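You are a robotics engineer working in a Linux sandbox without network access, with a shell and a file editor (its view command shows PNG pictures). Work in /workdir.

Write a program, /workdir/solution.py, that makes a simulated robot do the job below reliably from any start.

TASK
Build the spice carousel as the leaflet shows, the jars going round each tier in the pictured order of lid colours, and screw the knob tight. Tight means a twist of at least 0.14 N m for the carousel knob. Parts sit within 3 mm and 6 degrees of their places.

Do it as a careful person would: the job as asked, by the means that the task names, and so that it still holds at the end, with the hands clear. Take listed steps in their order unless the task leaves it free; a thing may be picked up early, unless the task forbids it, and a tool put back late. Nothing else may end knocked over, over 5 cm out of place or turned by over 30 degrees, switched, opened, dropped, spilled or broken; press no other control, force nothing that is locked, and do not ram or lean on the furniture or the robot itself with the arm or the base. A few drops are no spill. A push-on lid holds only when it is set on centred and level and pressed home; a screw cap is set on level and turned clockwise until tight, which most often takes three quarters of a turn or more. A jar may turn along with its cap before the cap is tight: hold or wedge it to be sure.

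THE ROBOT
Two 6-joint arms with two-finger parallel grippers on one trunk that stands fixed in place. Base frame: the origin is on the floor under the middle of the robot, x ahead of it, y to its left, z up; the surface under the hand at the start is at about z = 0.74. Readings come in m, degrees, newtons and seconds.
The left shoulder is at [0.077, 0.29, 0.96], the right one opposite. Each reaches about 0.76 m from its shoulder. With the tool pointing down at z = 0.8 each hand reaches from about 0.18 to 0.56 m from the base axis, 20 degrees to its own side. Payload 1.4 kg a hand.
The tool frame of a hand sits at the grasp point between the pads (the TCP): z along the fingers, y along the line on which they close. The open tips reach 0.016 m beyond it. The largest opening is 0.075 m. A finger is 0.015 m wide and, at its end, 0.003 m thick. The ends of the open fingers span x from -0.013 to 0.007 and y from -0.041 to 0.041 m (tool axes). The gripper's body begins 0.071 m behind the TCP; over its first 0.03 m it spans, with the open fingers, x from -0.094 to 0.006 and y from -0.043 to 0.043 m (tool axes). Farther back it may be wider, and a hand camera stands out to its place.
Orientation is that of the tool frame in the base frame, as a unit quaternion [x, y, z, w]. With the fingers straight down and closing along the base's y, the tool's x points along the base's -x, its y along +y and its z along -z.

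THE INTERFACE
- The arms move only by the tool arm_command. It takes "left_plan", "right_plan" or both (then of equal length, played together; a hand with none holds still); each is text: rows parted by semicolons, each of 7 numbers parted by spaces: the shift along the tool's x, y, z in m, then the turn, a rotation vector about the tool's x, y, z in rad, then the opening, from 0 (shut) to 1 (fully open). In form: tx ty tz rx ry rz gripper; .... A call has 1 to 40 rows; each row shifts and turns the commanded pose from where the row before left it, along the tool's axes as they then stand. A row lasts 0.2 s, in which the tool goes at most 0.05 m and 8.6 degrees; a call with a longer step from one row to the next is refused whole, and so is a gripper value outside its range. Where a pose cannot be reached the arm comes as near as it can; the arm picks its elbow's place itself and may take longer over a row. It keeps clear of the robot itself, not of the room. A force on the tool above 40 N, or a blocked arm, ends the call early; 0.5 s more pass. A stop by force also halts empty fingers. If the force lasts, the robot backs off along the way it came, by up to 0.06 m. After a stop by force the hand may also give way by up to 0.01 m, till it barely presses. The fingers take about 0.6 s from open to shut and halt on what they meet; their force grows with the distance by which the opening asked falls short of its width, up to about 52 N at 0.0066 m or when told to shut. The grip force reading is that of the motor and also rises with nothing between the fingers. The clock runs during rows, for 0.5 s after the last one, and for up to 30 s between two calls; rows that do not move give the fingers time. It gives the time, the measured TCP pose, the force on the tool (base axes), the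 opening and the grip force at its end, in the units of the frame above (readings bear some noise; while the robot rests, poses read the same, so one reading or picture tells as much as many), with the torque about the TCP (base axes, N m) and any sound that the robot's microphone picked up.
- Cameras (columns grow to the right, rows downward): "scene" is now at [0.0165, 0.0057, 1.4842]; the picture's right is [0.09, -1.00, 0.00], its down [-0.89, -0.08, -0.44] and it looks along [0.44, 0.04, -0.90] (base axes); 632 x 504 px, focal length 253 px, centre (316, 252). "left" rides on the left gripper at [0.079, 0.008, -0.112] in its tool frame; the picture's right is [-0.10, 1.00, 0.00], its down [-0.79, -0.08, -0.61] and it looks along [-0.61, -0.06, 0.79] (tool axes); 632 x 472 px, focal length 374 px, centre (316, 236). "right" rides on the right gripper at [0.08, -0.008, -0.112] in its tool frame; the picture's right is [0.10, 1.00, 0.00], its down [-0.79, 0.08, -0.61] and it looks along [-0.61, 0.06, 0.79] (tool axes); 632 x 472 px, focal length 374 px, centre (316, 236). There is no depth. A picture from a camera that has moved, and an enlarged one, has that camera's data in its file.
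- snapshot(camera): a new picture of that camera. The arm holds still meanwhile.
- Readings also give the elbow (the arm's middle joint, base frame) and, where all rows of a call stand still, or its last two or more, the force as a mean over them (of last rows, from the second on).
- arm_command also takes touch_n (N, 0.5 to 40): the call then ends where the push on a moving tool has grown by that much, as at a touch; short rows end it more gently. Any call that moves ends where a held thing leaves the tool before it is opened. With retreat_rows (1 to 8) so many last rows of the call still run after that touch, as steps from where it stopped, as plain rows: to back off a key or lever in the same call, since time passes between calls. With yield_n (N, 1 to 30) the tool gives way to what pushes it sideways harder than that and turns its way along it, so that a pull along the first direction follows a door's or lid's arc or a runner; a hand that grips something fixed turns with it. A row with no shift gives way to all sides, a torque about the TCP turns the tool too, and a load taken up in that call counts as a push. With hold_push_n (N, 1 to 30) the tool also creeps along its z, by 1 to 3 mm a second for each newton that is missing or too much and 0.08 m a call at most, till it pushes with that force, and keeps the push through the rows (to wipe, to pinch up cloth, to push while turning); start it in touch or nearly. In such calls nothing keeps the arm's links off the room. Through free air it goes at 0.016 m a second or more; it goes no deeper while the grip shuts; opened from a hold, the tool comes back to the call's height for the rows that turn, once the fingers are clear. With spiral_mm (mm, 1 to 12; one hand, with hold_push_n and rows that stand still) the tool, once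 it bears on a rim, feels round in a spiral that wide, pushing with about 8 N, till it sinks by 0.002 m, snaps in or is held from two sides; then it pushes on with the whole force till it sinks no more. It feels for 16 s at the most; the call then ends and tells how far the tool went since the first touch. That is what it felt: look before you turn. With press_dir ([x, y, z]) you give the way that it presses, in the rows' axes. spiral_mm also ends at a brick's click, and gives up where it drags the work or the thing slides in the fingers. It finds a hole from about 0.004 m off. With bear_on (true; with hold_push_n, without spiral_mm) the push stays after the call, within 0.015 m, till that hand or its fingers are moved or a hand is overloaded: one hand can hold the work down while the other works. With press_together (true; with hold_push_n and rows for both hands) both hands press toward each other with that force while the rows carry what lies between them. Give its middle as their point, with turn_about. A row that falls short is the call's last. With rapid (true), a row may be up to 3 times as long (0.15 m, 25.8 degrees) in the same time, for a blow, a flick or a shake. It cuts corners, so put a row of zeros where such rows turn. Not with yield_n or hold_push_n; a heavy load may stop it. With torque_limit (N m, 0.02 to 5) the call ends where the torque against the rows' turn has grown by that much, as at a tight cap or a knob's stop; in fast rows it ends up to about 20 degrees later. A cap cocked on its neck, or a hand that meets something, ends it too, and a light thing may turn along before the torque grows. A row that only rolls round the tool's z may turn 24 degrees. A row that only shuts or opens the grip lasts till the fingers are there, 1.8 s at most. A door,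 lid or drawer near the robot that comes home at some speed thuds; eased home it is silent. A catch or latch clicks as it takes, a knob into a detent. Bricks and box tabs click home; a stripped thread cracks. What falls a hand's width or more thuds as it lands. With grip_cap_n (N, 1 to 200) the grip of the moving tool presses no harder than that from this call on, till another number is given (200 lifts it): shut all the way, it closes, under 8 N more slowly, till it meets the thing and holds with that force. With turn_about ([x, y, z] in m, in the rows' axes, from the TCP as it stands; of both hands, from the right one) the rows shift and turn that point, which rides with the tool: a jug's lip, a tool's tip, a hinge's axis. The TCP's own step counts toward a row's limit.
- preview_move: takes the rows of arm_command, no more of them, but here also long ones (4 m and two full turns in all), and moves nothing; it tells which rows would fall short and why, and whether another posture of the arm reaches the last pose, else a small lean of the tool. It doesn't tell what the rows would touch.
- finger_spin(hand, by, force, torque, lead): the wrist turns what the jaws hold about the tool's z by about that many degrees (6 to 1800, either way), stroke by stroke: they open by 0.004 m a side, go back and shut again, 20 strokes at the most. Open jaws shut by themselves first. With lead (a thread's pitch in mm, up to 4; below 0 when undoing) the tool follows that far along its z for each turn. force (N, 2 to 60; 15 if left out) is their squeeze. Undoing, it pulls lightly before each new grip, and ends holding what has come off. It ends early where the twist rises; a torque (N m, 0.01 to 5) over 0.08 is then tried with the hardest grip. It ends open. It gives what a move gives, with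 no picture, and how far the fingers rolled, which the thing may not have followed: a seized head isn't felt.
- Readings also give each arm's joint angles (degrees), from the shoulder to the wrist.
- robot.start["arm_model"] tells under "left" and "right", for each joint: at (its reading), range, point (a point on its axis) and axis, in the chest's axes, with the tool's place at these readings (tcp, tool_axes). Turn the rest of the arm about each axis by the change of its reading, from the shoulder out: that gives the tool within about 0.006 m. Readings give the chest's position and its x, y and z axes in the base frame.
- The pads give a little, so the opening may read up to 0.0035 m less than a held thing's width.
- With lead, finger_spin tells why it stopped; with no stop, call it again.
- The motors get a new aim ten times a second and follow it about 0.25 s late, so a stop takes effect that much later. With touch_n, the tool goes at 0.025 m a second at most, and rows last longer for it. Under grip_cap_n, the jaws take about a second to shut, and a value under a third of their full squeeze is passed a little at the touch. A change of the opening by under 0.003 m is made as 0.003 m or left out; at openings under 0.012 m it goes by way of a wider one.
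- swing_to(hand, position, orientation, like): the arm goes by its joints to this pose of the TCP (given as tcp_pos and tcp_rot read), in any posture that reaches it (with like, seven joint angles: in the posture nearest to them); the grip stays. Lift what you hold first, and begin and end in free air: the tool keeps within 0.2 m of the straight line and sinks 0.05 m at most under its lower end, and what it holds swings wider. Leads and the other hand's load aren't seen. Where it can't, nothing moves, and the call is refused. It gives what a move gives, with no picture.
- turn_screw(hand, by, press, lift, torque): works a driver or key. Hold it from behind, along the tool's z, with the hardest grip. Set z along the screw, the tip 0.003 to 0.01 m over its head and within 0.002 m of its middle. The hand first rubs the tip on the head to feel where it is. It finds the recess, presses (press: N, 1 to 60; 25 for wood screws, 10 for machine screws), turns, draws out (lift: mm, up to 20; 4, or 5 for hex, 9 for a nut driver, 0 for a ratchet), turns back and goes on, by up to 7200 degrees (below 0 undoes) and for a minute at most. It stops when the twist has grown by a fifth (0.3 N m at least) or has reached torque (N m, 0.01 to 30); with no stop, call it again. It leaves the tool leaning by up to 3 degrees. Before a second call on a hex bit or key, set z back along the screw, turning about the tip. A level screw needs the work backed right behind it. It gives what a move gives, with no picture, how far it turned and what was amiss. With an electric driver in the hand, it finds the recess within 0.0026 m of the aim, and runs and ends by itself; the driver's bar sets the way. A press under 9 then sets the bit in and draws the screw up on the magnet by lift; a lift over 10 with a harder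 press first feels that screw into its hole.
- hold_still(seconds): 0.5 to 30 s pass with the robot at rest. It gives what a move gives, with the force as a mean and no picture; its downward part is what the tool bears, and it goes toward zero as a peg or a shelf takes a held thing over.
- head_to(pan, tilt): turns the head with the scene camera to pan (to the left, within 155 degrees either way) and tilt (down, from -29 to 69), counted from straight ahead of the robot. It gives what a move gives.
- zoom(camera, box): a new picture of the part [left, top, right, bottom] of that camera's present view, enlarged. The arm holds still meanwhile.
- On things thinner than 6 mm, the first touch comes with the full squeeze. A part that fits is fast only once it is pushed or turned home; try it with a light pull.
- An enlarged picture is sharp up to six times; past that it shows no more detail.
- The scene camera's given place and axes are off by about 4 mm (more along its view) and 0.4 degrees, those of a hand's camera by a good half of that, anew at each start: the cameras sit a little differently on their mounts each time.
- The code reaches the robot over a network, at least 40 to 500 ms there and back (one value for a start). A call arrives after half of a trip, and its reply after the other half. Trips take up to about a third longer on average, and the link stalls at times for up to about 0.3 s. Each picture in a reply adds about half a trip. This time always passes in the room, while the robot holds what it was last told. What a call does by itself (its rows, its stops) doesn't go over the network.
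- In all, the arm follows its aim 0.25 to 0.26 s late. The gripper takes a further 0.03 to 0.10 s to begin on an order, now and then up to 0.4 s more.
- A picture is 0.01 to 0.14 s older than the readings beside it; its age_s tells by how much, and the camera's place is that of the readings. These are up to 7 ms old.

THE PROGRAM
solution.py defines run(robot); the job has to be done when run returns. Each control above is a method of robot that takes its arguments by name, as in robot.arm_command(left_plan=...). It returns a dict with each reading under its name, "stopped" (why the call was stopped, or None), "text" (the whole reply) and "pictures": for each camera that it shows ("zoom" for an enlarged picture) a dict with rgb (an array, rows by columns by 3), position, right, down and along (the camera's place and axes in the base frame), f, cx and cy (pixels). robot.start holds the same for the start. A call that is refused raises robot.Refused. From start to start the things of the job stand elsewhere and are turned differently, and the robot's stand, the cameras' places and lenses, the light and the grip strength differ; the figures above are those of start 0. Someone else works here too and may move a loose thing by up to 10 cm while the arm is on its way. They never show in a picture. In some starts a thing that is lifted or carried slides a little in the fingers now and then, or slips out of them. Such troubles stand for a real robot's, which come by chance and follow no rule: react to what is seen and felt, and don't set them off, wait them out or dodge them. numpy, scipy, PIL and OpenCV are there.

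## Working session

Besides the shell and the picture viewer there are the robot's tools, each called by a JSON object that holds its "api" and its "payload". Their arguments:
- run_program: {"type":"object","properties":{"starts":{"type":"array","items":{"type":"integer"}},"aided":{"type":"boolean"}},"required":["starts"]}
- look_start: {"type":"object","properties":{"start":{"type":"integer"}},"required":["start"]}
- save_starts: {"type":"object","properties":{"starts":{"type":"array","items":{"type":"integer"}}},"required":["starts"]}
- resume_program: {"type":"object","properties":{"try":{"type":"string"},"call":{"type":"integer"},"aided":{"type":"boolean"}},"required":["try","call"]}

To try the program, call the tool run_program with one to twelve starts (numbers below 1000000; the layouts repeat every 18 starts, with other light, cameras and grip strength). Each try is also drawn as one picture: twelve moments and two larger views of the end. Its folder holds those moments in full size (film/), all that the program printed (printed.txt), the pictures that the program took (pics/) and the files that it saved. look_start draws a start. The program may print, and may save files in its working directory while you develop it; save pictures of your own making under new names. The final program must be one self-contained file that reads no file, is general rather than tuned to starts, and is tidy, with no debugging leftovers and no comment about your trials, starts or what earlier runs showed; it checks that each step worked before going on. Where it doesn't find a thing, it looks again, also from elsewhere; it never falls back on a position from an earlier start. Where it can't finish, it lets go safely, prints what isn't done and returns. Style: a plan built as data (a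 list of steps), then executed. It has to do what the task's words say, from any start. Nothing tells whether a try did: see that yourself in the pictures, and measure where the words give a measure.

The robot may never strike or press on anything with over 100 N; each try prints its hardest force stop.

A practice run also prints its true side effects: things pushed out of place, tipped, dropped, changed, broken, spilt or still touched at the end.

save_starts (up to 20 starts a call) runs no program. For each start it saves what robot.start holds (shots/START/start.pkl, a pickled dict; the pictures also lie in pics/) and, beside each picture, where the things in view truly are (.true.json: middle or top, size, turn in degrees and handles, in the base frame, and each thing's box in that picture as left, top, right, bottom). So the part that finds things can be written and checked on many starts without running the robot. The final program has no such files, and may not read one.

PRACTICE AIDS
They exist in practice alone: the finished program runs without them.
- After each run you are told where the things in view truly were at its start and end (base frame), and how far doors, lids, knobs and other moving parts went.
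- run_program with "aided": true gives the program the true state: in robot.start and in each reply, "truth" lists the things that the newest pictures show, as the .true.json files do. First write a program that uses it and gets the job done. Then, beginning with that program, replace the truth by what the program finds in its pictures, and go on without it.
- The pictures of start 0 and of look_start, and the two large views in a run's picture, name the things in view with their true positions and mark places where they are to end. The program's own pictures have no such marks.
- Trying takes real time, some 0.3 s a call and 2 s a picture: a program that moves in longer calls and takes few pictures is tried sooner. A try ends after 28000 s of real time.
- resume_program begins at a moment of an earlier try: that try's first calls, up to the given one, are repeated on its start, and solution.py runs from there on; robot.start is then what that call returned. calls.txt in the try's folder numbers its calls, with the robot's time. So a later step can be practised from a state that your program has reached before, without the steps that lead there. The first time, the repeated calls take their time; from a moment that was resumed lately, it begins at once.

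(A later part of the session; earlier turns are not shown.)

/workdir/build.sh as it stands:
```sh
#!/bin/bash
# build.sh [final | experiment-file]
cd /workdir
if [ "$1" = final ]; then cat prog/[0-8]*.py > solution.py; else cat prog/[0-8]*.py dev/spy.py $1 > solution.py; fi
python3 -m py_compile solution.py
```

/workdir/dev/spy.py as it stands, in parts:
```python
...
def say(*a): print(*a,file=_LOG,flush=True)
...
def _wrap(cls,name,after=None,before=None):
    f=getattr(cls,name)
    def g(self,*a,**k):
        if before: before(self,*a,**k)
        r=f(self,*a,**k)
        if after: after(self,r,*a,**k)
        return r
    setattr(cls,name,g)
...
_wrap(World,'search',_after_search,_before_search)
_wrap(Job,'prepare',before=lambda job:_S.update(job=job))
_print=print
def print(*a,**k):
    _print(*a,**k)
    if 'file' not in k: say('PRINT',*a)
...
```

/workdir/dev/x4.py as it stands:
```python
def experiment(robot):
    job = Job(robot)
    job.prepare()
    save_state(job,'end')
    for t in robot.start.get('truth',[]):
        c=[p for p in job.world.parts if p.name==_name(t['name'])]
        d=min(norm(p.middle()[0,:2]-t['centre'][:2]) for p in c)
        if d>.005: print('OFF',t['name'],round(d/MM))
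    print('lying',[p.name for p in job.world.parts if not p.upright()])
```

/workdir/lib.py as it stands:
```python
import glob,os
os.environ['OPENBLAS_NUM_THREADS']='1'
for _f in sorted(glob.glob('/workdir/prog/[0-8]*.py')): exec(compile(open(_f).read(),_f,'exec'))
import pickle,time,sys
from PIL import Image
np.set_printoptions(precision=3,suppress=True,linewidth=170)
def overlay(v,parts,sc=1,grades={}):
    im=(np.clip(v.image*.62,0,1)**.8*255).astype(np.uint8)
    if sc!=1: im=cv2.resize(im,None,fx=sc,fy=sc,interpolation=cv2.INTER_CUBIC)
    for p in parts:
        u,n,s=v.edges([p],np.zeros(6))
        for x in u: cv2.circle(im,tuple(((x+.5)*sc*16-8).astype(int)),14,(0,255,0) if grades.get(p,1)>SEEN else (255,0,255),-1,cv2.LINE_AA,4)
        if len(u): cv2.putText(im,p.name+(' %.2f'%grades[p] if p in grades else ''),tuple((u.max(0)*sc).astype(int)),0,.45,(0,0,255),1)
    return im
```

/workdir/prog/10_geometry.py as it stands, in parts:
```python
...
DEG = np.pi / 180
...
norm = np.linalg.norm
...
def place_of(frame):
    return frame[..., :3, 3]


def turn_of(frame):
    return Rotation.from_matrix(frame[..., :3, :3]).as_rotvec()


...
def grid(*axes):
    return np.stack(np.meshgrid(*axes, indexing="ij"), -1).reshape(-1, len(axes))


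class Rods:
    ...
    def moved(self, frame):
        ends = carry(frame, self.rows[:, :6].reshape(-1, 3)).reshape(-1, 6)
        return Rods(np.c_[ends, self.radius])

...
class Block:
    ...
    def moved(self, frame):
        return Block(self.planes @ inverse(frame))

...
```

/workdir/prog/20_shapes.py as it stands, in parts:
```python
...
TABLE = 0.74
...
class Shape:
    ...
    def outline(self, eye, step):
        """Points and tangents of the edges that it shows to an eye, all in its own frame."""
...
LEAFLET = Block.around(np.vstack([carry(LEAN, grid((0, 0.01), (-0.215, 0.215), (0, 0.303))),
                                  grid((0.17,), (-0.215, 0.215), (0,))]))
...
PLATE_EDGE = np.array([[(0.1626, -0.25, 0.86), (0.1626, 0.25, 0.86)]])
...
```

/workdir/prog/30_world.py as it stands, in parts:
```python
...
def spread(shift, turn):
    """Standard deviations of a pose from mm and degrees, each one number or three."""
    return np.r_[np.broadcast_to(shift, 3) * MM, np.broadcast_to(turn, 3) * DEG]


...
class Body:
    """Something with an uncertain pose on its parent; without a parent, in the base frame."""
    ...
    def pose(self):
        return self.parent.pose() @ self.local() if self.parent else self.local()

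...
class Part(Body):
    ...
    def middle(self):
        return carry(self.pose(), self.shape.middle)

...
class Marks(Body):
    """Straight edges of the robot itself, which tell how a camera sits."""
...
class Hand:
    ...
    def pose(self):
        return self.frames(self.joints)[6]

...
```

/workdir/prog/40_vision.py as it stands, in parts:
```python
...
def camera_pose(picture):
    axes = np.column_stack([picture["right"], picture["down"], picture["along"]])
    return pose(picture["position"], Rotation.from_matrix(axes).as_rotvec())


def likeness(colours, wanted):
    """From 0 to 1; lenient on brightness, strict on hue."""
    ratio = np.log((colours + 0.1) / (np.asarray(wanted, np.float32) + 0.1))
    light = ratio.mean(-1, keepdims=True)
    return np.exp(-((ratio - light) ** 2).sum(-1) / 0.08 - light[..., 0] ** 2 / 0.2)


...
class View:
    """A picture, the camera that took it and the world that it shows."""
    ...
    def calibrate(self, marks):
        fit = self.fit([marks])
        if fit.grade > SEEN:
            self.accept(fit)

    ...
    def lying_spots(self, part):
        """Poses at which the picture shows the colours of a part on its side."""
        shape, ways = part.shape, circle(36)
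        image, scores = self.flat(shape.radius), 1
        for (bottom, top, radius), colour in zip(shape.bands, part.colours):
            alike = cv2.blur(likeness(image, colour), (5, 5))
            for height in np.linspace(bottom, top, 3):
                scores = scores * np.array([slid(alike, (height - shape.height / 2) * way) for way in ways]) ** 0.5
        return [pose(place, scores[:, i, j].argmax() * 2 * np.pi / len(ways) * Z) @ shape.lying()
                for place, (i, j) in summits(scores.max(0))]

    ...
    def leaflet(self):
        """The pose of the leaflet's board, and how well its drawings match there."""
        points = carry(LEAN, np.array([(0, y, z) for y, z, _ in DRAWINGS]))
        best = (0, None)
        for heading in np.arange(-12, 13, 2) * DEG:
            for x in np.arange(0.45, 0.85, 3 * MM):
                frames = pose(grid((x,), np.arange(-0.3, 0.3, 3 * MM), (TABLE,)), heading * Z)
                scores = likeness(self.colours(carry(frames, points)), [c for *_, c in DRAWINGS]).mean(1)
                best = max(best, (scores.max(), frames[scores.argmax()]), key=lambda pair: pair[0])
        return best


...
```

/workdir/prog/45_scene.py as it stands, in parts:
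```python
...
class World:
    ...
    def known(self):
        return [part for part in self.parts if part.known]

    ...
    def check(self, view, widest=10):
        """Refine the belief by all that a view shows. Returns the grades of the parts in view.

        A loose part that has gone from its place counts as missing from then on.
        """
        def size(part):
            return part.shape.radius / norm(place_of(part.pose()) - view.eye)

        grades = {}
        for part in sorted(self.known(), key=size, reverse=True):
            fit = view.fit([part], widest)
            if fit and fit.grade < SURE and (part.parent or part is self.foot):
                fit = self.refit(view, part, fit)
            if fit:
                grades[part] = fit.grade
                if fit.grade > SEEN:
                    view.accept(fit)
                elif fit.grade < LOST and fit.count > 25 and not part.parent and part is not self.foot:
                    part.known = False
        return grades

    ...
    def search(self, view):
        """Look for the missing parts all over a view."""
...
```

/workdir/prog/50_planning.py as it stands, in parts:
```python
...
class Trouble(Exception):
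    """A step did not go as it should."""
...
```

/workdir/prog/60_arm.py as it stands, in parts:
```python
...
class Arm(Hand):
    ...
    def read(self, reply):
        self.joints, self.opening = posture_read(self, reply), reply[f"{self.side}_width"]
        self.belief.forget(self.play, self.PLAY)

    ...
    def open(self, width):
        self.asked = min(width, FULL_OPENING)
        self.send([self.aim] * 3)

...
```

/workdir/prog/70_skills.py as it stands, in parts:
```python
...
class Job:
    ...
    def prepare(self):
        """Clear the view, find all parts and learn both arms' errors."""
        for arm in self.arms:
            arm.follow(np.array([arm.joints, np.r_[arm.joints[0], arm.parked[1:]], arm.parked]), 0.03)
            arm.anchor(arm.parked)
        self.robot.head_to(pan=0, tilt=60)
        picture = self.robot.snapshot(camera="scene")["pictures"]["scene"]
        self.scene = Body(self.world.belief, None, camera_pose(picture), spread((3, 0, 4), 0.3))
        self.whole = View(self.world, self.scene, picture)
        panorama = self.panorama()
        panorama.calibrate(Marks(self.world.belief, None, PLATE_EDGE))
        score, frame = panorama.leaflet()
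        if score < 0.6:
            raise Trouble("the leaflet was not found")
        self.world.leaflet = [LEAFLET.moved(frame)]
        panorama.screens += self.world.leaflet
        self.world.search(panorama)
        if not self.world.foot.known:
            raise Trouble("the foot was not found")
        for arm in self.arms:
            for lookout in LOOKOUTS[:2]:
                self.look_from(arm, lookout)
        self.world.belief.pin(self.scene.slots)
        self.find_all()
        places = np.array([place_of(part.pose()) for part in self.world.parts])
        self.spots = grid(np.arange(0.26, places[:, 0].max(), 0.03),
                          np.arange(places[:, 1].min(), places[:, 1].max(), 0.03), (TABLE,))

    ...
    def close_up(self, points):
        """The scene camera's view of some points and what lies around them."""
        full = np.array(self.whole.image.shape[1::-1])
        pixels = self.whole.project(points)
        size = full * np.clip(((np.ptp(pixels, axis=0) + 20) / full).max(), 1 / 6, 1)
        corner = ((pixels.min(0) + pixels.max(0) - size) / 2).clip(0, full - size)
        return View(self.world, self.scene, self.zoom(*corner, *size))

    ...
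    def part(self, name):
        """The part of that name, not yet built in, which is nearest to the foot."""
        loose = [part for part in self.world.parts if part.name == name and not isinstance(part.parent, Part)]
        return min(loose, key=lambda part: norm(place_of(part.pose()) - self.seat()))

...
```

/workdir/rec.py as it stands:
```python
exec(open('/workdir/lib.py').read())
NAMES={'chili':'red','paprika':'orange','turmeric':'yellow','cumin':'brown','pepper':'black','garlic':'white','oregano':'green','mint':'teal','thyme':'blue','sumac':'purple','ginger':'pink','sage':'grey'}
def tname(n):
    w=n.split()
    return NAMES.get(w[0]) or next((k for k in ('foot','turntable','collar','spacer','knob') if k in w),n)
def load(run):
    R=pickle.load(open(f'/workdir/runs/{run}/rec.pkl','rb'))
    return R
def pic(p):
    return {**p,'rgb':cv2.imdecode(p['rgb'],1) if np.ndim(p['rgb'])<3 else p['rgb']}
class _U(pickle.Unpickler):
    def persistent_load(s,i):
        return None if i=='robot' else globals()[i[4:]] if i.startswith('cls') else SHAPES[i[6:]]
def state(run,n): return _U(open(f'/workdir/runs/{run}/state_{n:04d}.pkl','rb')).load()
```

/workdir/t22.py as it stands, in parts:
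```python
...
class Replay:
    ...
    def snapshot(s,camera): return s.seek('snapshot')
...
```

View /tmp/m.jpg

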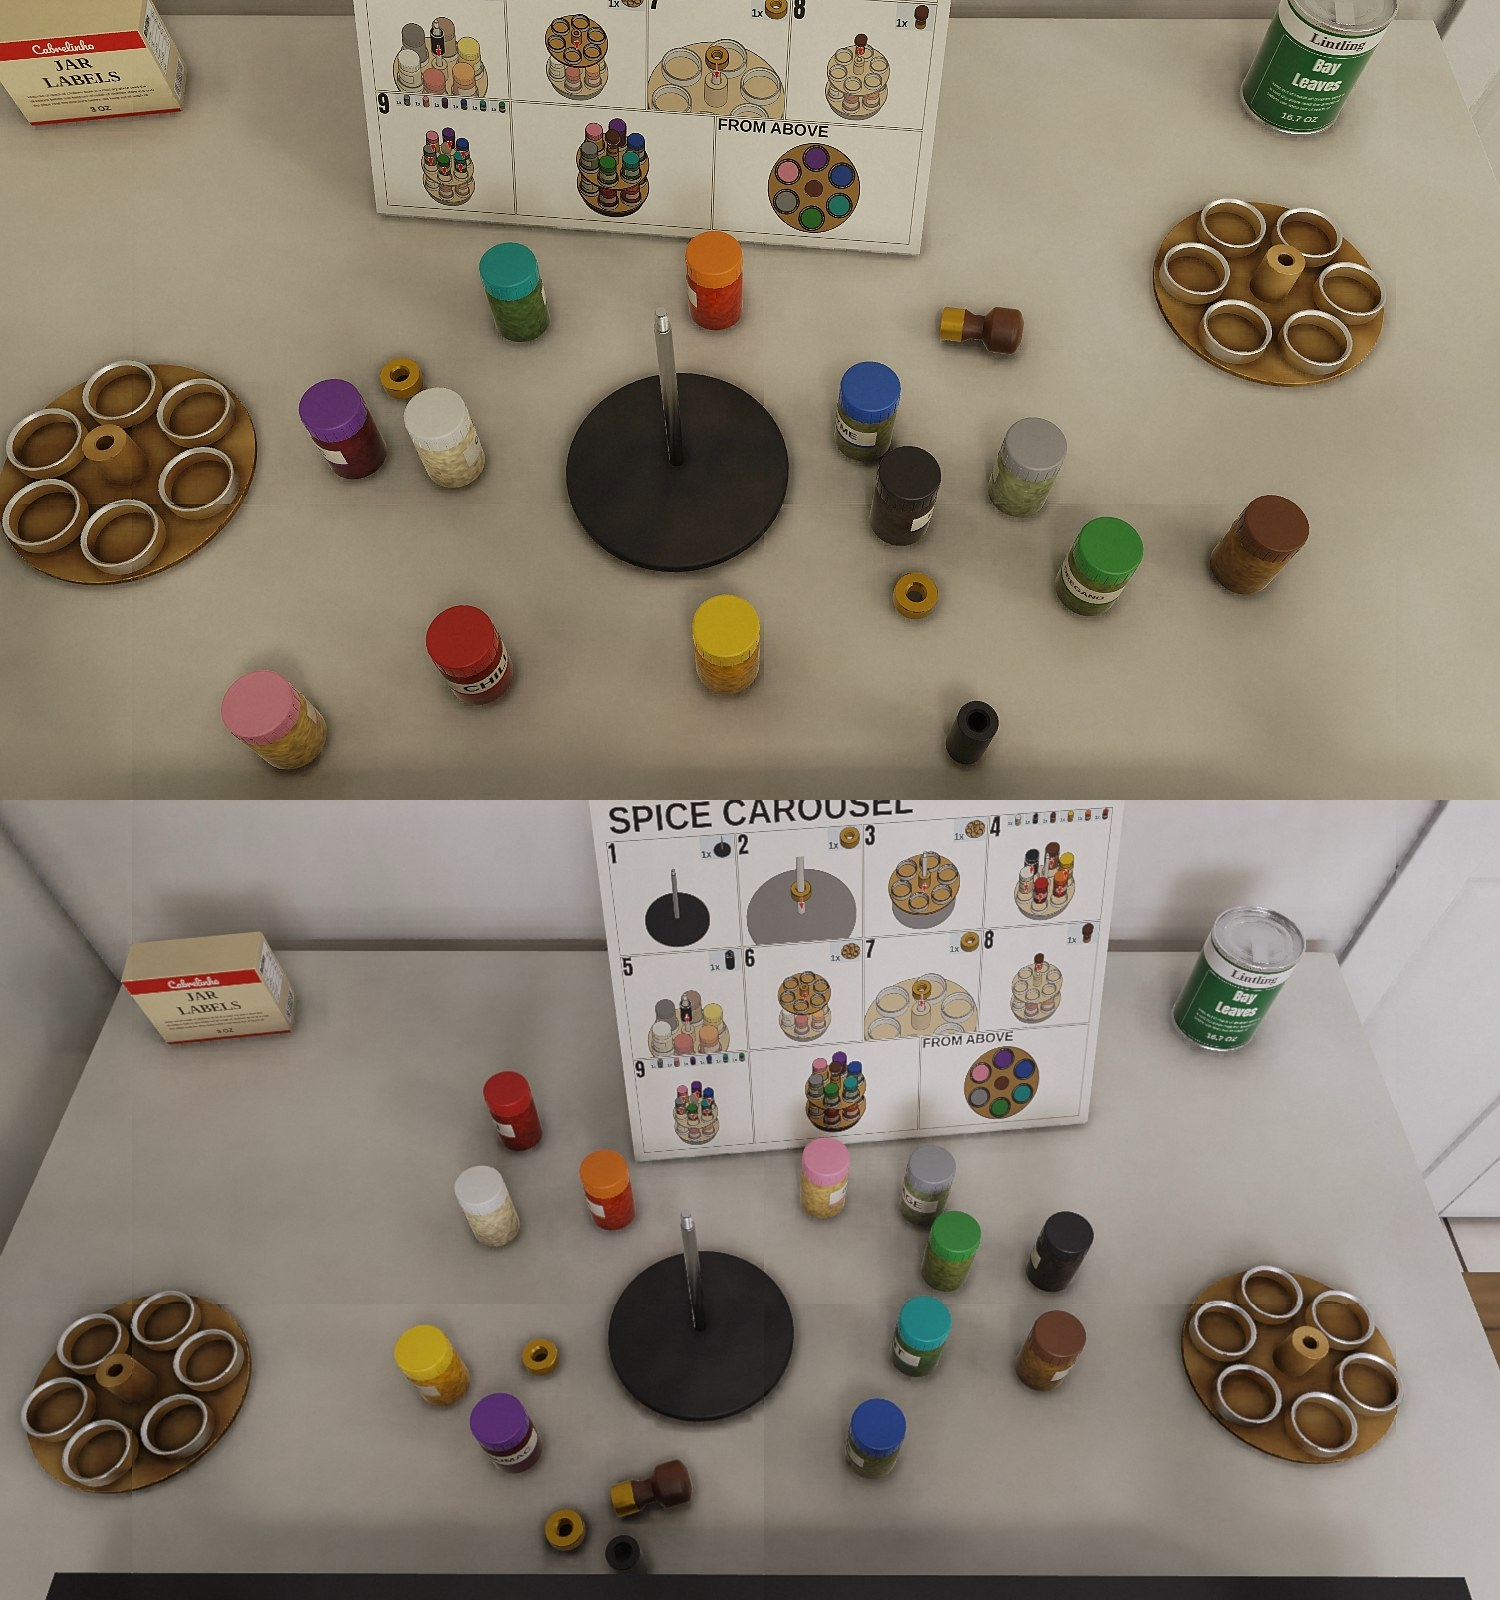

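```bash
cd /workdir && grep -h " view " runs/015_start11/dev.txt | cut -c1-330; python3 - <<'E'
import pickle,os,json
print([(k,round(pickle.load(open(f'shots/{k}/start.pkl','rb'))['pictures']['scene']['f']),round(pickle.load(open(f'shots/{k}/start.pkl','rb'))['pictures']['left']['f'])) for k in sorted(map(int,os.listdir('shots')))])
exec(open('/workdir/rec.py').read())
import glob
for k in (1,2,6,9,11):
    j=_U(open(glob.glob(f'runs/015_start{k}/state*')[0],'rb')).load();p=j.part('knob');f=p.pose();print(k,p.middle()[0],round(np.arctan2(f[1,2],f[0,2])/DEG))
E
```

```text
#17 view left: turntable 0.21 foot 0.99 white 0.91 orange 0.97 red 0.97 pink 0.97 | missing ['turntable']
#20 view left: foot 0.97 purple 0.97 blue 0.94 teal 0.95 knob 0.82 brown 0.96 collar 0.91 spacer 0.91 | missing ['turntable']
#25 view right: turntable 1.00 foot 1.00 black 0.94 teal 1.00 green 0.98 grey 0.90 pink 0.97 | missing ['turntable']
#28 view right: foot 0.99 blue 0.86 purple 0.99 yellow 0.98 knob 0.93 collar 1.00 | missing ['turntable']
#38 view scene: turntable 0.98 foot 0.98 blue 0.91 purple 0.95 teal 0.97 brown 0.95 yellow 0.96 green 0.98 black 0.90 pink 0.96 orange 0.98 grey 0.90 white 0.92 red 0.96 knob 0.87 collar 0.97 collar 0.95 spacer 0.83 | missing ['turntable']
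[(0, 253, 374), (1, 299, 374), (2, 238, 374), (3, 246, 374), (4, 242, 374), (5, 248, 374), (6, 312, 374), (7, 269, 374), (8, 282, 374), (9, 286, 374), (10, 321, 374), (11, 250, 374), (12, 307, 374), (13, 286, 374), (14, 291, 374), (15, 322, 374), (16, 252, 374), (17, 313, 374), (25, 258, 374), (27, 256, 374), (43, 289, 374), (45, 295, 374)]
1 [ 0.18  -0.2    0.755] 112
2 [ 0.449 -0.185  0.755] 169
6 [0.25  0.105 0.755] -113
9 [ 0.211 -0.297  0.755] 23
11 [0.248 0.085 0.755] -73
```

View /workdir/runs/015_start11/ov_0017.jpg

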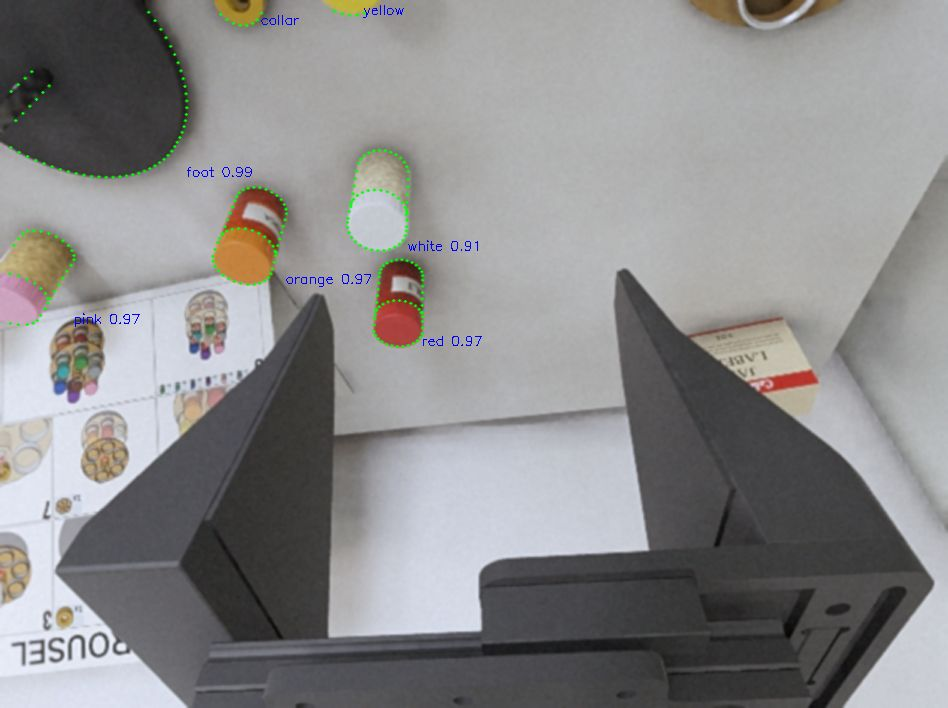

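```bash
cd /workdir && cat > ed.py <<'E'
def sub(p,a,b):
    p='/workdir/'+(p if '/' in p else __import__('glob').glob('/workdir/prog/'+p+'*')[0][9:]);s=open(p).read();assert s.count(a)==1,(p,a,s.count(a));open(p,'w').write(s.replace(a,b))
def between(p,a,b,new):
    p='/workdir/'+(p if '/' in p else __import__('glob').glob('/workdir/prog/'+p+'*')[0][9:]);s=open(p).read();assert s.count(a)==1,(p,a,s.count(a));i=s.index(a);j=s.index(b,i) if b else len(s);open(p,'w').write(s[:i]+new+s[j:])
E
python3 - <<'E'
from ed import *
sub('45','''        def size(part):
            return part.shape.radius / norm(place_of(part.pose()) - view.eye)

        grades = {}
        for part in sorted(self.known(), key=size, reverse=True):
''','''        grades = {}
        for part in sorted(self.known(), key=lambda part: -len(part.outline(view, part.pose())[0])):
''')
sub('40','''            alike = cv2.blur(likeness(image, colour), (5, 5))
''','''            alike = cv2.blur(likeness(image, colour) ** 0.5, (5, 5))
''')
sub('40',''' for way in ways]) ** 0.5
''',''' for way in ways])
''')
sub('70','''        panorama = self.panorama()
        panorama.calibrate(Marks(self.world.belief, None, PLATE_EDGE))
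        score, frame = panorama.leaflet()
        if score < 0.6:
            raise Trouble("the leaflet was not found")
        self.world.leaflet = [LEAFLET.moved(frame)]
        panorama.screens += self.world.leaflet
        self.world.search(panorama)
''','''        score, frame = self.whole.leaflet()
        if score < 0.5:
            raise Trouble("the leaflet was not found")
        self.world.leaflet = [LEAFLET.moved(frame)]
        panorama = self.panorama()
        panorama.calibrate(Marks(self.world.belief, None, PLATE_EDGE))
        self.world.search(panorama)
''')
E
cat > t29.py <<'E'
exec(open('/workdir/t22.py').read().split("def replay")[0])
for k in (1,2,6,9,11,12):
    R=load(f'015_start{k}');rb=Replay(R);job=Job(rb);w=job.world
    for a in job.arms: a.read(R[4][3])
    picture=rb.snapshot('scene')['pictures']['scene']
    job.scene=Body(w.belief,None,camera_pose(picture),spread((3,0,4),.3));job.whole=View(w,job.scene,picture)
    for v in (job.whole,job.panorama()):
        s,f=v.leaflet();print(k,'%.2f'%s,place_of(f)[:2],turn_of(f)[2]/DEG,end=' | ')
    print()
E
python3 t29.py
```

```text
1 0.77 [0.579 0.021] 4.0 | 1 0.92 [0.582 0.018] 2.0 | 
2 0.56 [ 0.723 -0.114] 4.0 | 2 0.93 [ 0.72 -0.12] 8.0 | 
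6 0.79 [0.585 0.021] 4.0 | 6 0.87 [0.585 0.018] 4.0 | 
9 0.75 [ 0.609 -0.084] 2.0 | 9 0.87 [ 0.603 -0.084] 6.000000000000002 | 
11 0.60 [ 0.576 -0.093] 8.0 | 11 0.96 [ 0.576 -0.096] 9.999999999999998 | 
12 0.78 [0.648 0.09 ] -6.000000000000002 | 12 0.57 [0.609 0.081] 12.0 | 
```

```bash
cd /workdir && python3 - <<'E'
from ed import *
sub('70','self.whole.leaflet()','self.close_up(grid((0.5, 0.92), (-0.3, 0.3), (TABLE, TABLE + 0.2))).leaflet()')
sub('40','np.arange(-12, 13, 2)','np.arange(-16, 17, 2)')
sub('dev/x4.py',"if d>.005","if d>.009")
sub('dev/spy.py',"_wrap(Job,'prepare'","_wrap(View,'leaflet',lambda v,r:say('leaflet',r[0],place_of(r[1]),turn_of(r[1])/DEG))\n_wrap(Job,'prepare'")
E
./build.sh dev/x4.py
```

```text
(no output)
```

{"api": "run_program", "payload": {"starts": [3,4,5,8,10,12,13,14,15,16,17], "aided": true}}

```text
start 3: the program ran to its end; ended at 65 s after 29 calls; force stops 0; side effects: none; picture: runs/016_start3/film.png
truly, at the start (base frame, m): carousel foot middle [0.416, -0.057, 0.834], turned -90.0 degrees; jar turntable middle [0.514, 0.294, 0.76], turned -14.0 degrees; brass collar middle [0.298, -0.117, 0.746], turned 46.0 degrees; jar turntable middle [0.458, -0.449, 0.76], turned 0.0 degrees; brass collar middle [0.229, 0.017, 0.746], turned -22.0 degrees; spacer tube middle [0.394, 0.061, 0.765], turned 110.0 degrees; chili jar middle [0.451, 0.086, 0.774], turned -69.0 degrees; paprika jar middle [0.501, -0.192, 0.774], turned 94.0 degrees; turmeric jar middle [0.238, 0.095, 0.774], turned -32.0 degrees; cumin jar middle [0.292, -0.411, 0.774], turned -45.0 degrees; pepper jar middle [0.489, -0.281, 0.774], turned -174.0 degrees; garlic jar middle [0.35, 0.139, 0.774], turned 168.0 degrees; oregano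 jar middle [0.35, -0.323, 0.774], turned -88.0 degrees; mint jar middle [0.573, 0.027, 0.774], turned 89.0 degrees; thyme jar middle [0.556, -0.085, 0.774], turned -13.0 degrees; sumac jar middle [0.385, -0.184, 0.774], turned -85.0 degrees
truly, at the end (base frame, m): carousel foot middle [0.416, -0.057, 0.834], turned -90.0 degrees; jar turntable middle [0.514, 0.294, 0.76], turned -14.0 degrees; brass collar middle [0.298, -0.117, 0.746], turned 46.0 degrees; jar turntable middle [0.458, -0.449, 0.76], turned 0.0 degrees; brass collar middle [0.229, 0.017, 0.746], turned -22.0 degrees; spacer tube middle [0.394, 0.061, 0.765], turned 110.0 degrees; chili jar middle [0.451, 0.086, 0.774], turned -69.0 degrees; turmeric jar middle [0.238, 0.095, 0.774], turned -32.0 degrees; cumin jar middle [0.292, -0.411, 0.774], turned -45.0 degrees; pepper jar middle [0.489, -0.281, 0.774], turned -174.0 degrees; garlic jar middle [0.35, 0.139, 0.774], turned 168.0 degrees; oregano jar middle [0.35, -0.323, 0.774], turned -88.0 degrees; mint jar middle [0.573, 0.027, 0.774], turned 89.0 degrees; sumac jar middle [0.385, -0.184, 0.774], turned -85.0 degrees; ginger jar middle [0.296, 0.019, 0.774], turned -163.0 degrees; sage jar middle [0.413, -0.254, 0.774], turned -107.0 degrees
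lying ['knob']
calls 29 t 64.4 cpu 11

start 4: the program ran to its end; ended at 69 s after 29 calls; force stops 0; side effects: none; picture: runs/016_start4/film.png
truly, at the start (base frame, m): carousel foot middle [0.43, -0.02, 0.834], turned -90.0 degrees; jar turntable middle [0.438, 0.395, 0.76], turned -72.0 degrees; brass collar middle [0.401, 0.166, 0.746], turned -120.0 degrees; jar turntable middle [0.465, -0.432, 0.76], turned 26.0 degrees; brass collar middle [0.325, -0.198, 0.746], turned -50.0 degrees; spacer tube middle [0.326, -0.079, 0.765], turned -2.0 degrees; chili jar middle [0.28, 0.203, 0.774], turned -103.0 degrees; paprika jar middle [0.563, -0.168, 0.774], turned -149.0 degrees; turmeric jar middle [0.396, 0.236, 0.774], turned -172.0 degrees; cumin jar middle [0.292, 0.132, 0.774], turned 94.0 degrees; pepper jar middle [0.575, -0.265, 0.774], turned 13.0 degrees; garlic jar middle [0.285, 0.303, 0.774], turned 157.0 degrees; oregano jar middle [0.45, -0.189, 0.774], turned -72.0 degrees; mint jar middle [0.637, 0.226, 0.774], turned 77.0 degrees; thyme jar middle [0.567, -0.088, 0.774], turned -145.0 degrees; sumac jar middle [0.572, -0.01, 0.774], turned -147.0 degrees
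truly, at the end (base frame, m): carousel foot middle [0.43, -0.02, 0.834], turned -90.0 degrees; jar turntable middle [0.438, 0.395, 0.76], turned -72.0 degrees; brass collar middle [0.401, 0.166, 0.746], turned -120.0 degrees; jar turntable middle [0.465, -0.432, 0.76], turned 26.0 degrees; brass collar middle [0.325, -0.198, 0.746], turned -50.0 degrees; spacer tube middle [0.326, -0.079, 0.765], turned -2.0 degrees; chili jar middle [0.28, 0.203, 0.774], turned -103.0 degrees; turmeric jar middle [0.396, 0.236, 0.774], turned -172.0 degrees; cumin jar middle [0.292, 0.132, 0.774], turned 94.0 degrees; garlic jar middle [0.285, 0.303, 0.774], turned 157.0 degrees; mint jar middle [0.637, 0.226, 0.774], turned 77.0 degrees; sumac jar middle [0.572, -0.01, 0.774], turned -147.0 degrees; ginger jar middle [0.496, 0.1, 0.774], turned 155.0 degrees; sage jar middle [0.263, -0.11, 0.774], turned 12.0 degrees; carousel knob middle [0.297, 0.046, 0.755], turned 115.0 degrees
lying ['knob']
calls 29 t 68.5 cpu 12

start 5: the program ran to its end; ended at 60 s after 29 calls; force stops 0; side effects: none; picture: runs/016_start5/film.png
truly, at the start (base frame, m): carousel foot middle [0.416, 0.042, 0.834], turned -94.0 degrees; jar turntable middle [0.43, 0.39, 0.76], turned -90.0 degrees; brass collar middle [0.269, 0.121, 0.746], turned -101.0 degrees; jar turntable middle [0.398, -0.421, 0.76], turned 146.0 degrees; brass collar middle [0.376, 0.177, 0.746], turned 70.0 degrees; spacer tube middle [0.27, 0.302, 0.765], turned -108.0 degrees; chili jar middle [0.294, 0.387, 0.774], turned -166.0 degrees; paprika jar middle [0.521, -0.116, 0.774], turned -142.0 degrees; turmeric jar middle [0.416, -0.11, 0.774], turned -176.0 degrees; cumin jar middle [0.511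, -0.199, 0.774], turned 129.0 degrees; pepper jar middle [0.578, -0.308, 0.774], turned 95.0 degrees; garlic jar middle [0.588, 0.237, 0.774], turned 60.0 degrees; oregano jar middle [0.259, -0.214, 0.774], turned -27.0 degrees; mint jar middle [0.453, 0.206, 0.774], turned -1.0 degrees; thyme jar middle [0.261, 0.047, 0.774], turned -10.0 degrees; sumac jar middle [0.286, 0.244, 0.774], turned -11.0 degrees
truly, at the end (base frame, m): carousel foot middle [0.416, 0.042, 0.834], turned -94.0 degrees; jar turntable middle [0.43, 0.39, 0.76], turned -90.0 degrees; brass collar middle [0.269, 0.121, 0.746], turned -101.0 degrees; jar turntable middle [0.398, -0.421, 0.76], turned 146.0 degrees; brass collar middle [0.376, 0.177, 0.746], turned 70.0 degrees; spacer tube middle [0.27, 0.302, 0.765], turned -108.0 degrees; chili jar middle [0.294, 0.387, 0.774], turned -166.0 degrees; paprika jar middle [0.521, -0.116, 0.774], turned -142.0 degrees; turmeric jar middle [0.416, -0.11, 0.774], turned -176.0 degrees; garlic jar middle [0.588, 0.237, 0.774], turned 60.0 degrees; oregano jar middle [0.259, -0.214, 0.774], turned -27.0 degrees; mint jar middle [0.453, 0.206, 0.774], turned -1.0 degrees; thyme jar middle [0.261, 0.047, 0.774], turned -10.0 degrees; sumac jar middle [0.286, 0.244, 0.774], turned -11.0 degrees; ginger jar middle [0.585, 0.343, 0.774], turned -78.0 degrees; sage jar middle [0.377, -0.179, 0.774], turned -48.0 degrees
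lying ['knob']
calls 29 t 59.7 cpu 12

start 8: the program ran to its end; ended at 66 s after 29 calls; force stops 0; side effects: none; picture: runs/016_start8/film.png
truly, at the start (base frame, m): carousel foot middle [0.524, 0.028, 0.834], turned -85.0 degrees; jar turntable middle [0.455, 0.476, 0.76], turned 99.0 degrees; brass collar middle [0.441, 0.257, 0.746], turned -3.0 degrees; jar turntable middle [0.594, -0.311, 0.76], turned -18.0 degrees; brass collar middle [0.271, 0.051, 0.746], turned -68.0 degrees; spacer tube middle [0.402, -0.1, 0.765], turned -65.0 degrees; chili jar middle [0.38, 0.141, 0.774], turned 161.0 degrees; paprika jar middle [0.309, -0.053, 0.774], turned -88.0 degrees; turmeric jar middle [0.458, 0.194, 0.774], turned -157.0 degrees; cumin jar middle [0.314, -0.138, 0.774], turned -11.0 degrees; pepper jar middle [0.62, -0.123, 0.774], turned 115.0 degrees; garlic jar middle [0.482, 0.315, 0.774], turned 103.0 degrees; oregano jar middle [0.394, -0.197, 0.774], turned 94.0 degrees; mint jar middle [0.296, 0.225, 0.774], turned -14.0 degrees; thyme jar middle [0.319, -0.329, 0.774], turned -86.0 degrees; sumac jar middle [0.543, 0.308, 0.774], turned -177.0 degrees
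truly, at the end (base frame, m): carousel foot middle [0.524, 0.028, 0.834], turned -85.0 degrees; jar turntable middle [0.455, 0.476, 0.76], turned 99.0 degrees; brass collar middle [0.441, 0.257, 0.746], turned -3.0 degrees; brass collar middle [0.271, 0.051, 0.746], turned -68.0 degrees; spacer tube middle [0.402, -0.1, 0.765], turned -65.0 degrees; chili jar middle [0.38, 0.141, 0.774], turned 161.0 degrees; paprika jar middle [0.309, -0.053, 0.774], turned -88.0 degrees; turmeric jar middle [0.458, 0.194, 0.774], turned -157.0 degrees; cumin jar middle [0.314, -0.138, 0.774], turned -11.0 degrees; garlic jar middle [0.482, 0.315, 0.774], turned 103.0 degrees; oregano jar middle [0.394, -0.197, 0.774], turned 94.0 degrees; mint jar middle [0.296, 0.225, 0.774], turned -14.0 degrees; thyme jar middle [0.319, -0.329, 0.774], turned -86.0 degrees; sumac jar middle [0.543, 0.308, 0.774], turned -177.0 degrees; ginger jar middle [0.558, 0.203, 0.774], turned 32.0 degrees; sage jar middle [0.379, 0.012, 0.774], turned -37.0 degrees
lying ['knob']
calls 29 t 65.4 cpu 12

start 10: the program ran to its end; ended at 60 s after 29 calls; force stops 0; side effects: none; picture: runs/016_start10/film.png
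truly, at the start (base frame, m): carousel foot middle [0.493, -0.137, 0.834], turned 174.0 degrees; jar turntable middle [0.564, 0.384, 0.76], turned -142.0 degrees; brass collar middle [0.285, 0.006, 0.746], turned 91.0 degrees; jar turntable middle [0.498, -0.543, 0.76], turned -25.0 degrees; brass collar middle [0.28, -0.144, 0.746], turned -86.0 degrees; spacer tube middle [0.274, -0.214, 0.765], turned 110.0 degrees; chili jar middle [0.257, 0.204, 0.774], turned -125.0 degrees; paprika jar middle [0.49, -0.264, 0.774], turned -22.0 degrees; turmeric jar middle [0.361, -0.123, 0.774], turned -47.0 degrees; cumin jar middle [0.36, -0.206, 0.774], turned -99.0 degrees; pepper jar middle [0.396, -0.278, 0.774], turned -111.0 degrees; garlic jar middle [0.419, 0.031, 0.774], turned -56.0 degrees; oregano jar middle [0.593, -0.37, 0.774], turned 77.0 degrees; mint jar middle [0.414, 0.11, 0.774], turned 30.0 degrees; thyme jar middle [0.367, -0.048, 0.774], turned 148.0 degrees; sumac jar middle [0.314, 0.084, 0.774], turned -40.0 degrees
truly, at the end (base frame, m): carousel foot middle [0.493, -0.137, 0.834], turned 174.0 degrees; jar turntable middle [0.564, 0.384, 0.76], turned -142.0 degrees; brass collar middle [0.285, 0.006, 0.746], turned 91.0 degrees; brass collar middle [0.28, -0.144, 0.746], turned -86.0 degrees; spacer tube middle [0.274, -0.214, 0.765], turned 110.0 degrees; chili jar middle [0.257, 0.204, 0.774], turned -125.0 degrees; paprika jar middle [0.49, -0.264, 0.774], turned -22.0 degrees; turmeric jar middle [0.361, -0.123, 0.774], turned -47.0 degrees; cumin jar middle [0.36, -0.206, 0.774], turned -99.0 degrees; pepper jar middle [0.396, -0.278, 0.774], turned -111.0 degrees; garlic jar middle [0.419, 0.031, 0.774], turned -56.0 degrees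; mint jar middle [0.414, 0.11, 0.774], turned 30.0 degrees; thyme jar middle [0.367, -0.048, 0.774], turned 148.0 degrees; sumac jar middle [0.314, 0.084, 0.774], turned -40.0 degrees; ginger jar middle [0.241, 0.092, 0.774], turned 33.0 degrees; carousel knob middle [0.263, -0.074, 0.755], turned 66.0 degrees
lying ['knob']
calls 29 t 60.3 cpu 12

start 12: the program ran to its end; ended at 60 s after 29 calls; force stops 0; side effects: none; picture: runs/016_start12/film.png
truly, at the start (base frame, m): carousel foot middle [0.426, 0.05, 0.834], turned -96.0 degrees; jar turntable middle [0.427, 0.426, 0.76], turned -76.0 degrees; brass collar middle [0.499, 0.249, 0.746], turned -95.0 degrees; jar turntable middle [0.581, -0.389, 0.76], turned 51.0 degrees; brass collar middle [0.332, -0.106, 0.746], turned 65.0 degrees; spacer tube middle [0.235, -0.131, 0.765], turned -158.0 degrees; chili jar middle [0.281, 0.17, 0.774], turned -47.0 degrees; paprika jar middle [0.564, 0.026, 0.774], turned 145.0 degrees; turmeric jar middle [0.287, 0.015, 0.774], turned 65.0 degrees; cumin jar middle [0.354, -0.324, 0.774], turned 69.0 degrees; pepper jar middle [0.389, -0.1, 0.774], turned 7.0 degrees; garlic jar middle [0.433, 0.204, 0.774], turned 42.0 degrees; oregano jar middle [0.339, -0.219, 0.774], turned -135.0 degrees; mint jar middle [0.554, 0.169, 0.774], turned 75.0 degrees; thyme jar middle [0.454, -0.078, 0.774], turned -160.0 degrees; sumac jar middle [0.44, 0.272, 0.774], turned -169.0 degrees
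truly, at the end (base frame, m): carousel foot middle [0.426, 0.05, 0.834], turned -96.0 degrees; jar turntable middle [0.427, 0.426, 0.76], turned -76.0 degrees; brass collar middle [0.499, 0.249, 0.746], turned -95.0 degrees; brass collar middle [0.332, -0.106, 0.746], turned 65.0 degrees; spacer tube middle [0.235, -0.131, 0.765], turned -158.0 degrees; chili jar middle [0.281, 0.17, 0.774], turned -47.0 degrees; paprika jar middle [0.564, 0.026, 0.774], turned 145.0 degrees; turmeric jar middle [0.287, 0.015, 0.774], turned 65.0 degrees; cumin jar middle [0.354, -0.324, 0.774], turned 69.0 degrees; pepper jar middle [0.389, -0.1, 0.774], turned 7.0 degrees; garlic jar middle [0.433, 0.204, 0.774], turned 42.0 degrees; oregano jar middle [0.339, -0.219, 0.774], turned -135.0 degrees; mint jar middle [0.554, 0.169, 0.774], turned 75.0 degrees; thyme jar middle [0.454, -0.078, 0.774], turned -160.0 degrees; sumac jar middle [0.44, 0.272, 0.774], turned -169.0 degrees; ginger jar middle [0.241, 0.28, 0.774], turned 90.0 degrees
lying ['knob']
calls 29 t 59.5 cpu 12

start 13: the program ran to its end; ended at 62 s after 29 calls; force stops 0; side effects: none; picture: runs/016_start13/film.png
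truly, at the start (base frame, m): carousel foot middle [0.539, -0.075, 0.834], turned 6.0 degrees; jar turntable middle [0.598, 0.292, 0.76], turned 137.0 degrees; brass collar middle [0.378, -0.237, 0.746], turned -40.0 degrees; jar turntable middle [0.385, -0.436, 0.76], turned -96.0 degrees; brass collar middle [0.55, 0.043, 0.746], turned 160.0 degrees; spacer tube middle [0.351, 0.131, 0.765], turned -41.0 degrees; chili jar middle [0.371, 0.074, 0.774], turned -168.0 degrees; paprika jar middle [0.576, -0.401, 0.774], turned 69.0 degrees; turmeric jar middle [0.515, 0.123, 0.774], turned 153.0 degrees; cumin jar middle [0.392, -0.089, 0.774], turned -102.0 degrees; pepper jar middle [0.623, -0.326, 0.774], turned 103.0 degrees; garlic jar middle [0.304, 0.245, 0.774], turned 66.0 degrees; oregano jar middle [0.534, -0.313, 0.774], turned 99.0 degrees; mint jar middle [0.375, -0.148, 0.774], turned 0.0 degrees; thyme jar middle [0.439, -0.236, 0.774], turned -74.0 degrees; sumac jar middle [0.555, -0.23, 0.774], turned -141.0 degrees
truly, at the end (base frame, m): carousel foot middle [0.539, -0.075, 0.834], turned 6.0 degrees; jar turntable middle [0.598, 0.292, 0.76], turned 137.0 degrees; brass collar middle [0.378, -0.237, 0.746], turned -40.0 degrees; jar turntable middle [0.385, -0.436, 0.76], turned -96.0 degrees; brass collar middle [0.55, 0.043, 0.746], turned 160.0 degrees; spacer tube middle [0.351, 0.131, 0.765], turned -41.0 degrees; chili jar middle [0.371, 0.074, 0.774], turned -168.0 degrees; turmeric jar middle [0.515, 0.123, 0.774], turned 153.0 degrees; cumin jar middle [0.392, -0.089, 0.774], turned -102.0 degrees; garlic jar middle [0.304, 0.245, 0.774], turned 66.0 degrees; mint jar middle [0.375, -0.148, 0.774], turned 0.0 degrees; thyme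 jar middle [0.439, -0.236, 0.774], turned -74.0 degrees; ginger jar middle [0.289, -0.046, 0.774], turned -19.0 degrees; sage jar middle [0.302, -0.21, 0.774], turned 73.0 degrees; carousel knob middle [0.382, -0.016, 0.755], turned -179.0 degrees
lying ['knob']
calls 29 t 61.6 cpu 11

start 14: the program ran to its end; ended at 63 s after 29 calls; force stops 0; side effects: none; picture: runs/016_start14/film.png
truly, at the start (base frame, m): carousel foot middle [0.369, -0.044, 0.834], turned -92.0 degrees; jar turntable middle [0.316, 0.412, 0.76], turned 3.0 degrees; brass collar middle [0.238, 0.155, 0.746], turned 145.0 degrees; jar turntable middle [0.478, -0.405, 0.76], turned -89.0 degrees; brass collar middle [0.304, -0.402, 0.746], turned -67.0 degrees; spacer tube middle [0.313, 0.123, 0.765], turned 132.0 degrees; chili jar middle [0.336, 0.183, 0.774], turned -96.0 degrees; paprika jar middle [0.414, 0.102, 0.774], turned -124.0 degrees; turmeric jar middle [0.491, -0.14, 0.774], turned -127.0 degrees; cumin jar middle [0.497, -0.046, 0.774], turned 23.0 degrees; pepper jar middle [0.455, -0.217, 0.774], turned -19.0 degrees; garlic jar middle [0.215, 0.09, 0.774], turned -172.0 degrees; oregano jar middle [0.301, -0.196, 0.774], turned 109.0 degrees; mint jar middle [0.232, -0.137, 0.774], turned 142.0 degrees; thyme jar middle [0.228, -0.065, 0.774], turned 83.0 degrees; sumac jar middle [0.313, 0.25, 0.774], turned 158.0 degrees
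truly, at the end (base frame, m): carousel foot middle [0.369, -0.044, 0.834], turned -92.0 degrees; jar turntable middle [0.316, 0.412, 0.76], turned 3.0 degrees; brass collar middle [0.238, 0.155, 0.746], turned 145.0 degrees; jar turntable middle [0.478, -0.405, 0.76], turned -89.0 degrees; brass collar middle [0.304, -0.402, 0.746], turned -67.0 degrees; spacer tube middle [0.313, 0.123, 0.765], turned 132.0 degrees; chili jar middle [0.336, 0.183, 0.774], turned -96.0 degrees; paprika jar middle [0.414, 0.102, 0.774], turned -124.0 degrees; cumin jar middle [0.497, -0.046, 0.774], turned 23.0 degrees; garlic jar middle [0.215, 0.09, 0.774], turned -172.0 degrees; oregano jar middle [0.301, -0.196, 0.774], turned 109.0 degrees; mint jar middle [0.232, -0.137, 0.774], turned 142.0 degrees; thyme jar middle [0.228, -0.065, 0.774], turned 83.0 degrees; sumac jar middle [0.313, 0.25, 0.774], turned 158.0 degrees; ginger jar middle [0.476, 0.198, 0.774], turned -150.0 degrees; sage jar middle [0.381, -0.241, 0.774], turned -137.0 degrees
lying ['knob']
calls 29 t 62.2 cpu 12

start 15: the program ran to its end; ended at 62 s after 29 calls; force stops 0; side effects: none; picture: runs/016_start15/film.png
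truly, at the start (base frame, m): carousel foot middle [0.429, 0.038, 0.834], turned -87.0 degrees; jar turntable middle [0.479, 0.421, 0.76], turned -12.0 degrees; brass collar middle [0.242, 0.128, 0.746], turned -103.0 degrees; jar turntable middle [0.442, -0.438, 0.76], turned -1.0 degrees; brass collar middle [0.431, 0.221, 0.746], turned -46.0 degrees; spacer tube middle [0.237, -0.192, 0.765], turned -70.0 degrees; chili jar middle [0.25, 0.013, 0.774], turned 47.0 degrees; paprika jar middle [0.283, -0.258, 0.774], turned -61.0 degrees; turmeric jar middle [0.302, 0.127, 0.774], turned -29.0 degrees; cumin jar middle [0.248, -0.134, 0.774], turned -12.0 degrees; pepper jar middle [0.425, -0.126, 0.774], turned -50.0 degrees; garlic jar middle [0.559, 0.075, 0.774], turned -173.0 degrees; oregano jar middle [0.354, -0.086, 0.774], turned -119.0 degrees; mint jar middle [0.553, 0.153, 0.774], turned 25.0 degrees; thyme jar middle [0.503, -0.122, 0.774], turned 102.0 degrees; sumac jar middle [0.292, 0.299, 0.774], turned -23.0 degrees
truly, at the end (base frame, m): carousel foot middle [0.429, 0.038, 0.834], turned -87.0 degrees; jar turntable middle [0.479, 0.421, 0.76], turned -12.0 degrees; brass collar middle [0.242, 0.128, 0.746], turned -103.0 degrees; jar turntable middle [0.442, -0.438, 0.76], turned -1.0 degrees; brass collar middle [0.431, 0.221, 0.746], turned -46.0 degrees; spacer tube middle [0.237, -0.192, 0.765], turned -70.0 degrees; chili jar middle [0.25, 0.013, 0.774], turned 47.0 degrees; paprika jar middle [0.283, -0.258, 0.774], turned -61.0 degrees; turmeric jar middle [0.302, 0.127, 0.774], turned -29.0 degrees; cumin jar middle [0.248, -0.134, 0.774], turned -12.0 degrees; pepper jar middle [0.425, -0.126, 0.774], turned -50.0 degrees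; garlic jar middle [0.559, 0.075, 0.774], turned -173.0 degrees; oregano jar middle [0.354, -0.086, 0.774], turned -119.0 degrees; mint jar middle [0.553, 0.153, 0.774], turned 25.0 degrees; sumac jar middle [0.292, 0.299, 0.774], turned -23.0 degrees; ginger jar middle [0.591, 0.241, 0.774], turned 7.0 degrees
lying ['knob']
calls 29 t 61.4 cpu 12

start 16: the program ran to its end; ended at 57 s after 29 calls; force stops 0; side effects: none; picture: runs/016_start16/film.png
truly, at the start (base frame, m): carousel foot middle [0.419, -0.069, 0.834], turned -180.0 degrees; jar turntable middle [0.472, 0.414, 0.76], turned 167.0 degrees; brass collar middle [0.243, 0.138, 0.746], turned -118.0 degrees; jar turntable middle [0.477, -0.469, 0.76], turned -12.0 degrees; brass collar middle [0.268, -0.09, 0.746], turned -130.0 degrees; spacer tube middle [0.473, 0.167, 0.765], turned -178.0 degrees; chili jar middle [0.576, 0.256, 0.774], turned -24.0 degrees; paprika jar middle [0.519, -0.21, 0.774], turned 91.0 degrees; turmeric jar middle [0.373, 0.053, 0.774], turned -116.0 degrees; cumin jar middle [0.278, -0.214, 0.774], turned -83.0 degrees; pepper jar middle [0.375, -0.286, 0.774], turned -158.0 degrees; garlic jar middle [0.567, 0.023, 0.774], turned 59.0 degrees; oregano jar middle [0.27, -0.341, 0.774], turned -62.0 degrees; mint jar middle [0.428, 0.249, 0.774], turned -132.0 degrees; thyme jar middle [0.443, -0.247, 0.774], turned -88.0 degrees; sumac jar middle [0.407, 0.164, 0.774], turned 4.0 degrees
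truly, at the end (base frame, m): carousel foot middle [0.419, -0.069, 0.834], turned -180.0 degrees; jar turntable middle [0.472, 0.414, 0.76], turned 167.0 degrees; brass collar middle [0.243, 0.138, 0.746], turned -118.0 degrees; jar turntable middle [0.477, -0.469, 0.76], turned -12.0 degrees; brass collar middle [0.268, -0.09, 0.746], turned -130.0 degrees; spacer tube middle [0.473, 0.167, 0.765], turned -178.0 degrees; chili jar middle [0.576, 0.256, 0.774], turned -24.0 degrees; turmeric jar middle [0.373, 0.053, 0.774], turned -116.0 degrees; cumin jar middle [0.278, -0.214, 0.774], turned -83.0 degrees; pepper jar middle [0.375, -0.286, 0.774], turned -158.0 degrees; garlic jar middle [0.567, 0.023, 0.774], turned 59.0 degrees; oregano jar middle [0.27, -0.341, 0.774], turned -62.0 degrees; mint jar middle [0.428, 0.249, 0.774], turned -132.0 degrees; thyme jar middle [0.443, -0.247, 0.774], turned -88.0 degrees; sumac jar middle [0.407, 0.164, 0.774], turned 4.0 degrees; ginger jar middle [0.557, -0.082, 0.774], turned 160.0 degrees
lying ['knob']
calls 29 t 57.1 cpu 12

start 17: the program ran to its end; ended at 58 s after 29 calls; force stops 0; side effects: none; picture: runs/016_start17/film.png
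truly, at the start (base frame, m): carousel foot middle [0.349, 0.003, 0.834], turned -88.0 degrees; jar turntable middle [0.312, 0.401, 0.76], turned 14.0 degrees; brass collar middle [0.198, -0.24, 0.746], turned -44.0 degrees; jar turntable middle [0.426, -0.442, 0.76], turned 79.0 degrees; brass collar middle [0.227, 0.035, 0.746], turned 83.0 degrees; spacer tube middle [0.479, 0.008, 0.765], turned -14.0 degrees; chili jar middle [0.285, 0.219, 0.774], turned -95.0 degrees; paprika jar middle [0.511, -0.142, 0.774], turned -65.0 degrees; turmeric jar middle [0.206, 0.137, 0.774], turned -38.0 degrees; cumin jar middle [0.329, -0.152, 0.774], turned -11.0 degrees; pepper jar middle [0.487, -0.263, 0.774], turned 120.0 degrees; garlic jar middle [0.394, 0.149, 0.774], turned 23.0 degrees; oregano jar middle [0.21, -0.059, 0.774], turned -149.0 degrees; mint jar middle [0.393, 0.233, 0.774], turned 91.0 degrees; thyme jar middle [0.408, -0.175, 0.774], turned 1.0 degrees; sumac jar middle [0.504, 0.092, 0.774], turned -4.0 degrees
truly, at the end (base frame, m): carousel foot middle [0.349, 0.003, 0.834], turned -88.0 degrees; jar turntable middle [0.312, 0.401, 0.76], turned 14.0 degrees; brass collar middle [0.198, -0.24, 0.746], turned -44.0 degrees; jar turntable middle [0.426, -0.442, 0.76], turned 79.0 degrees; brass collar middle [0.227, 0.035, 0.746], turned 83.0 degrees; spacer tube middle [0.479, 0.008, 0.765], turned -14.0 degrees; chili jar middle [0.285, 0.219, 0.774], turned -95.0 degrees; turmeric jar middle [0.206, 0.137, 0.774], turned -38.0 degrees; cumin jar middle [0.329, -0.152, 0.774], turned -11.0 degrees; pepper jar middle [0.487, -0.263, 0.774], turned 120.0 degrees; garlic jar middle [0.394, 0.149, 0.774], turned 23.0 degrees; oregano jar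 middle [0.21, -0.059, 0.774], turned -149.0 degrees; mint jar middle [0.393, 0.233, 0.774], turned 91.0 degrees; thyme jar middle [0.408, -0.175, 0.774], turned 1.0 degrees; sumac jar middle [0.504, 0.092, 0.774], turned -4.0 degrees; ginger jar middle [0.477, 0.258, 0.774], turned 7.0 degrees
lying ['knob']
calls 29 t 57.9 cpu 12
```

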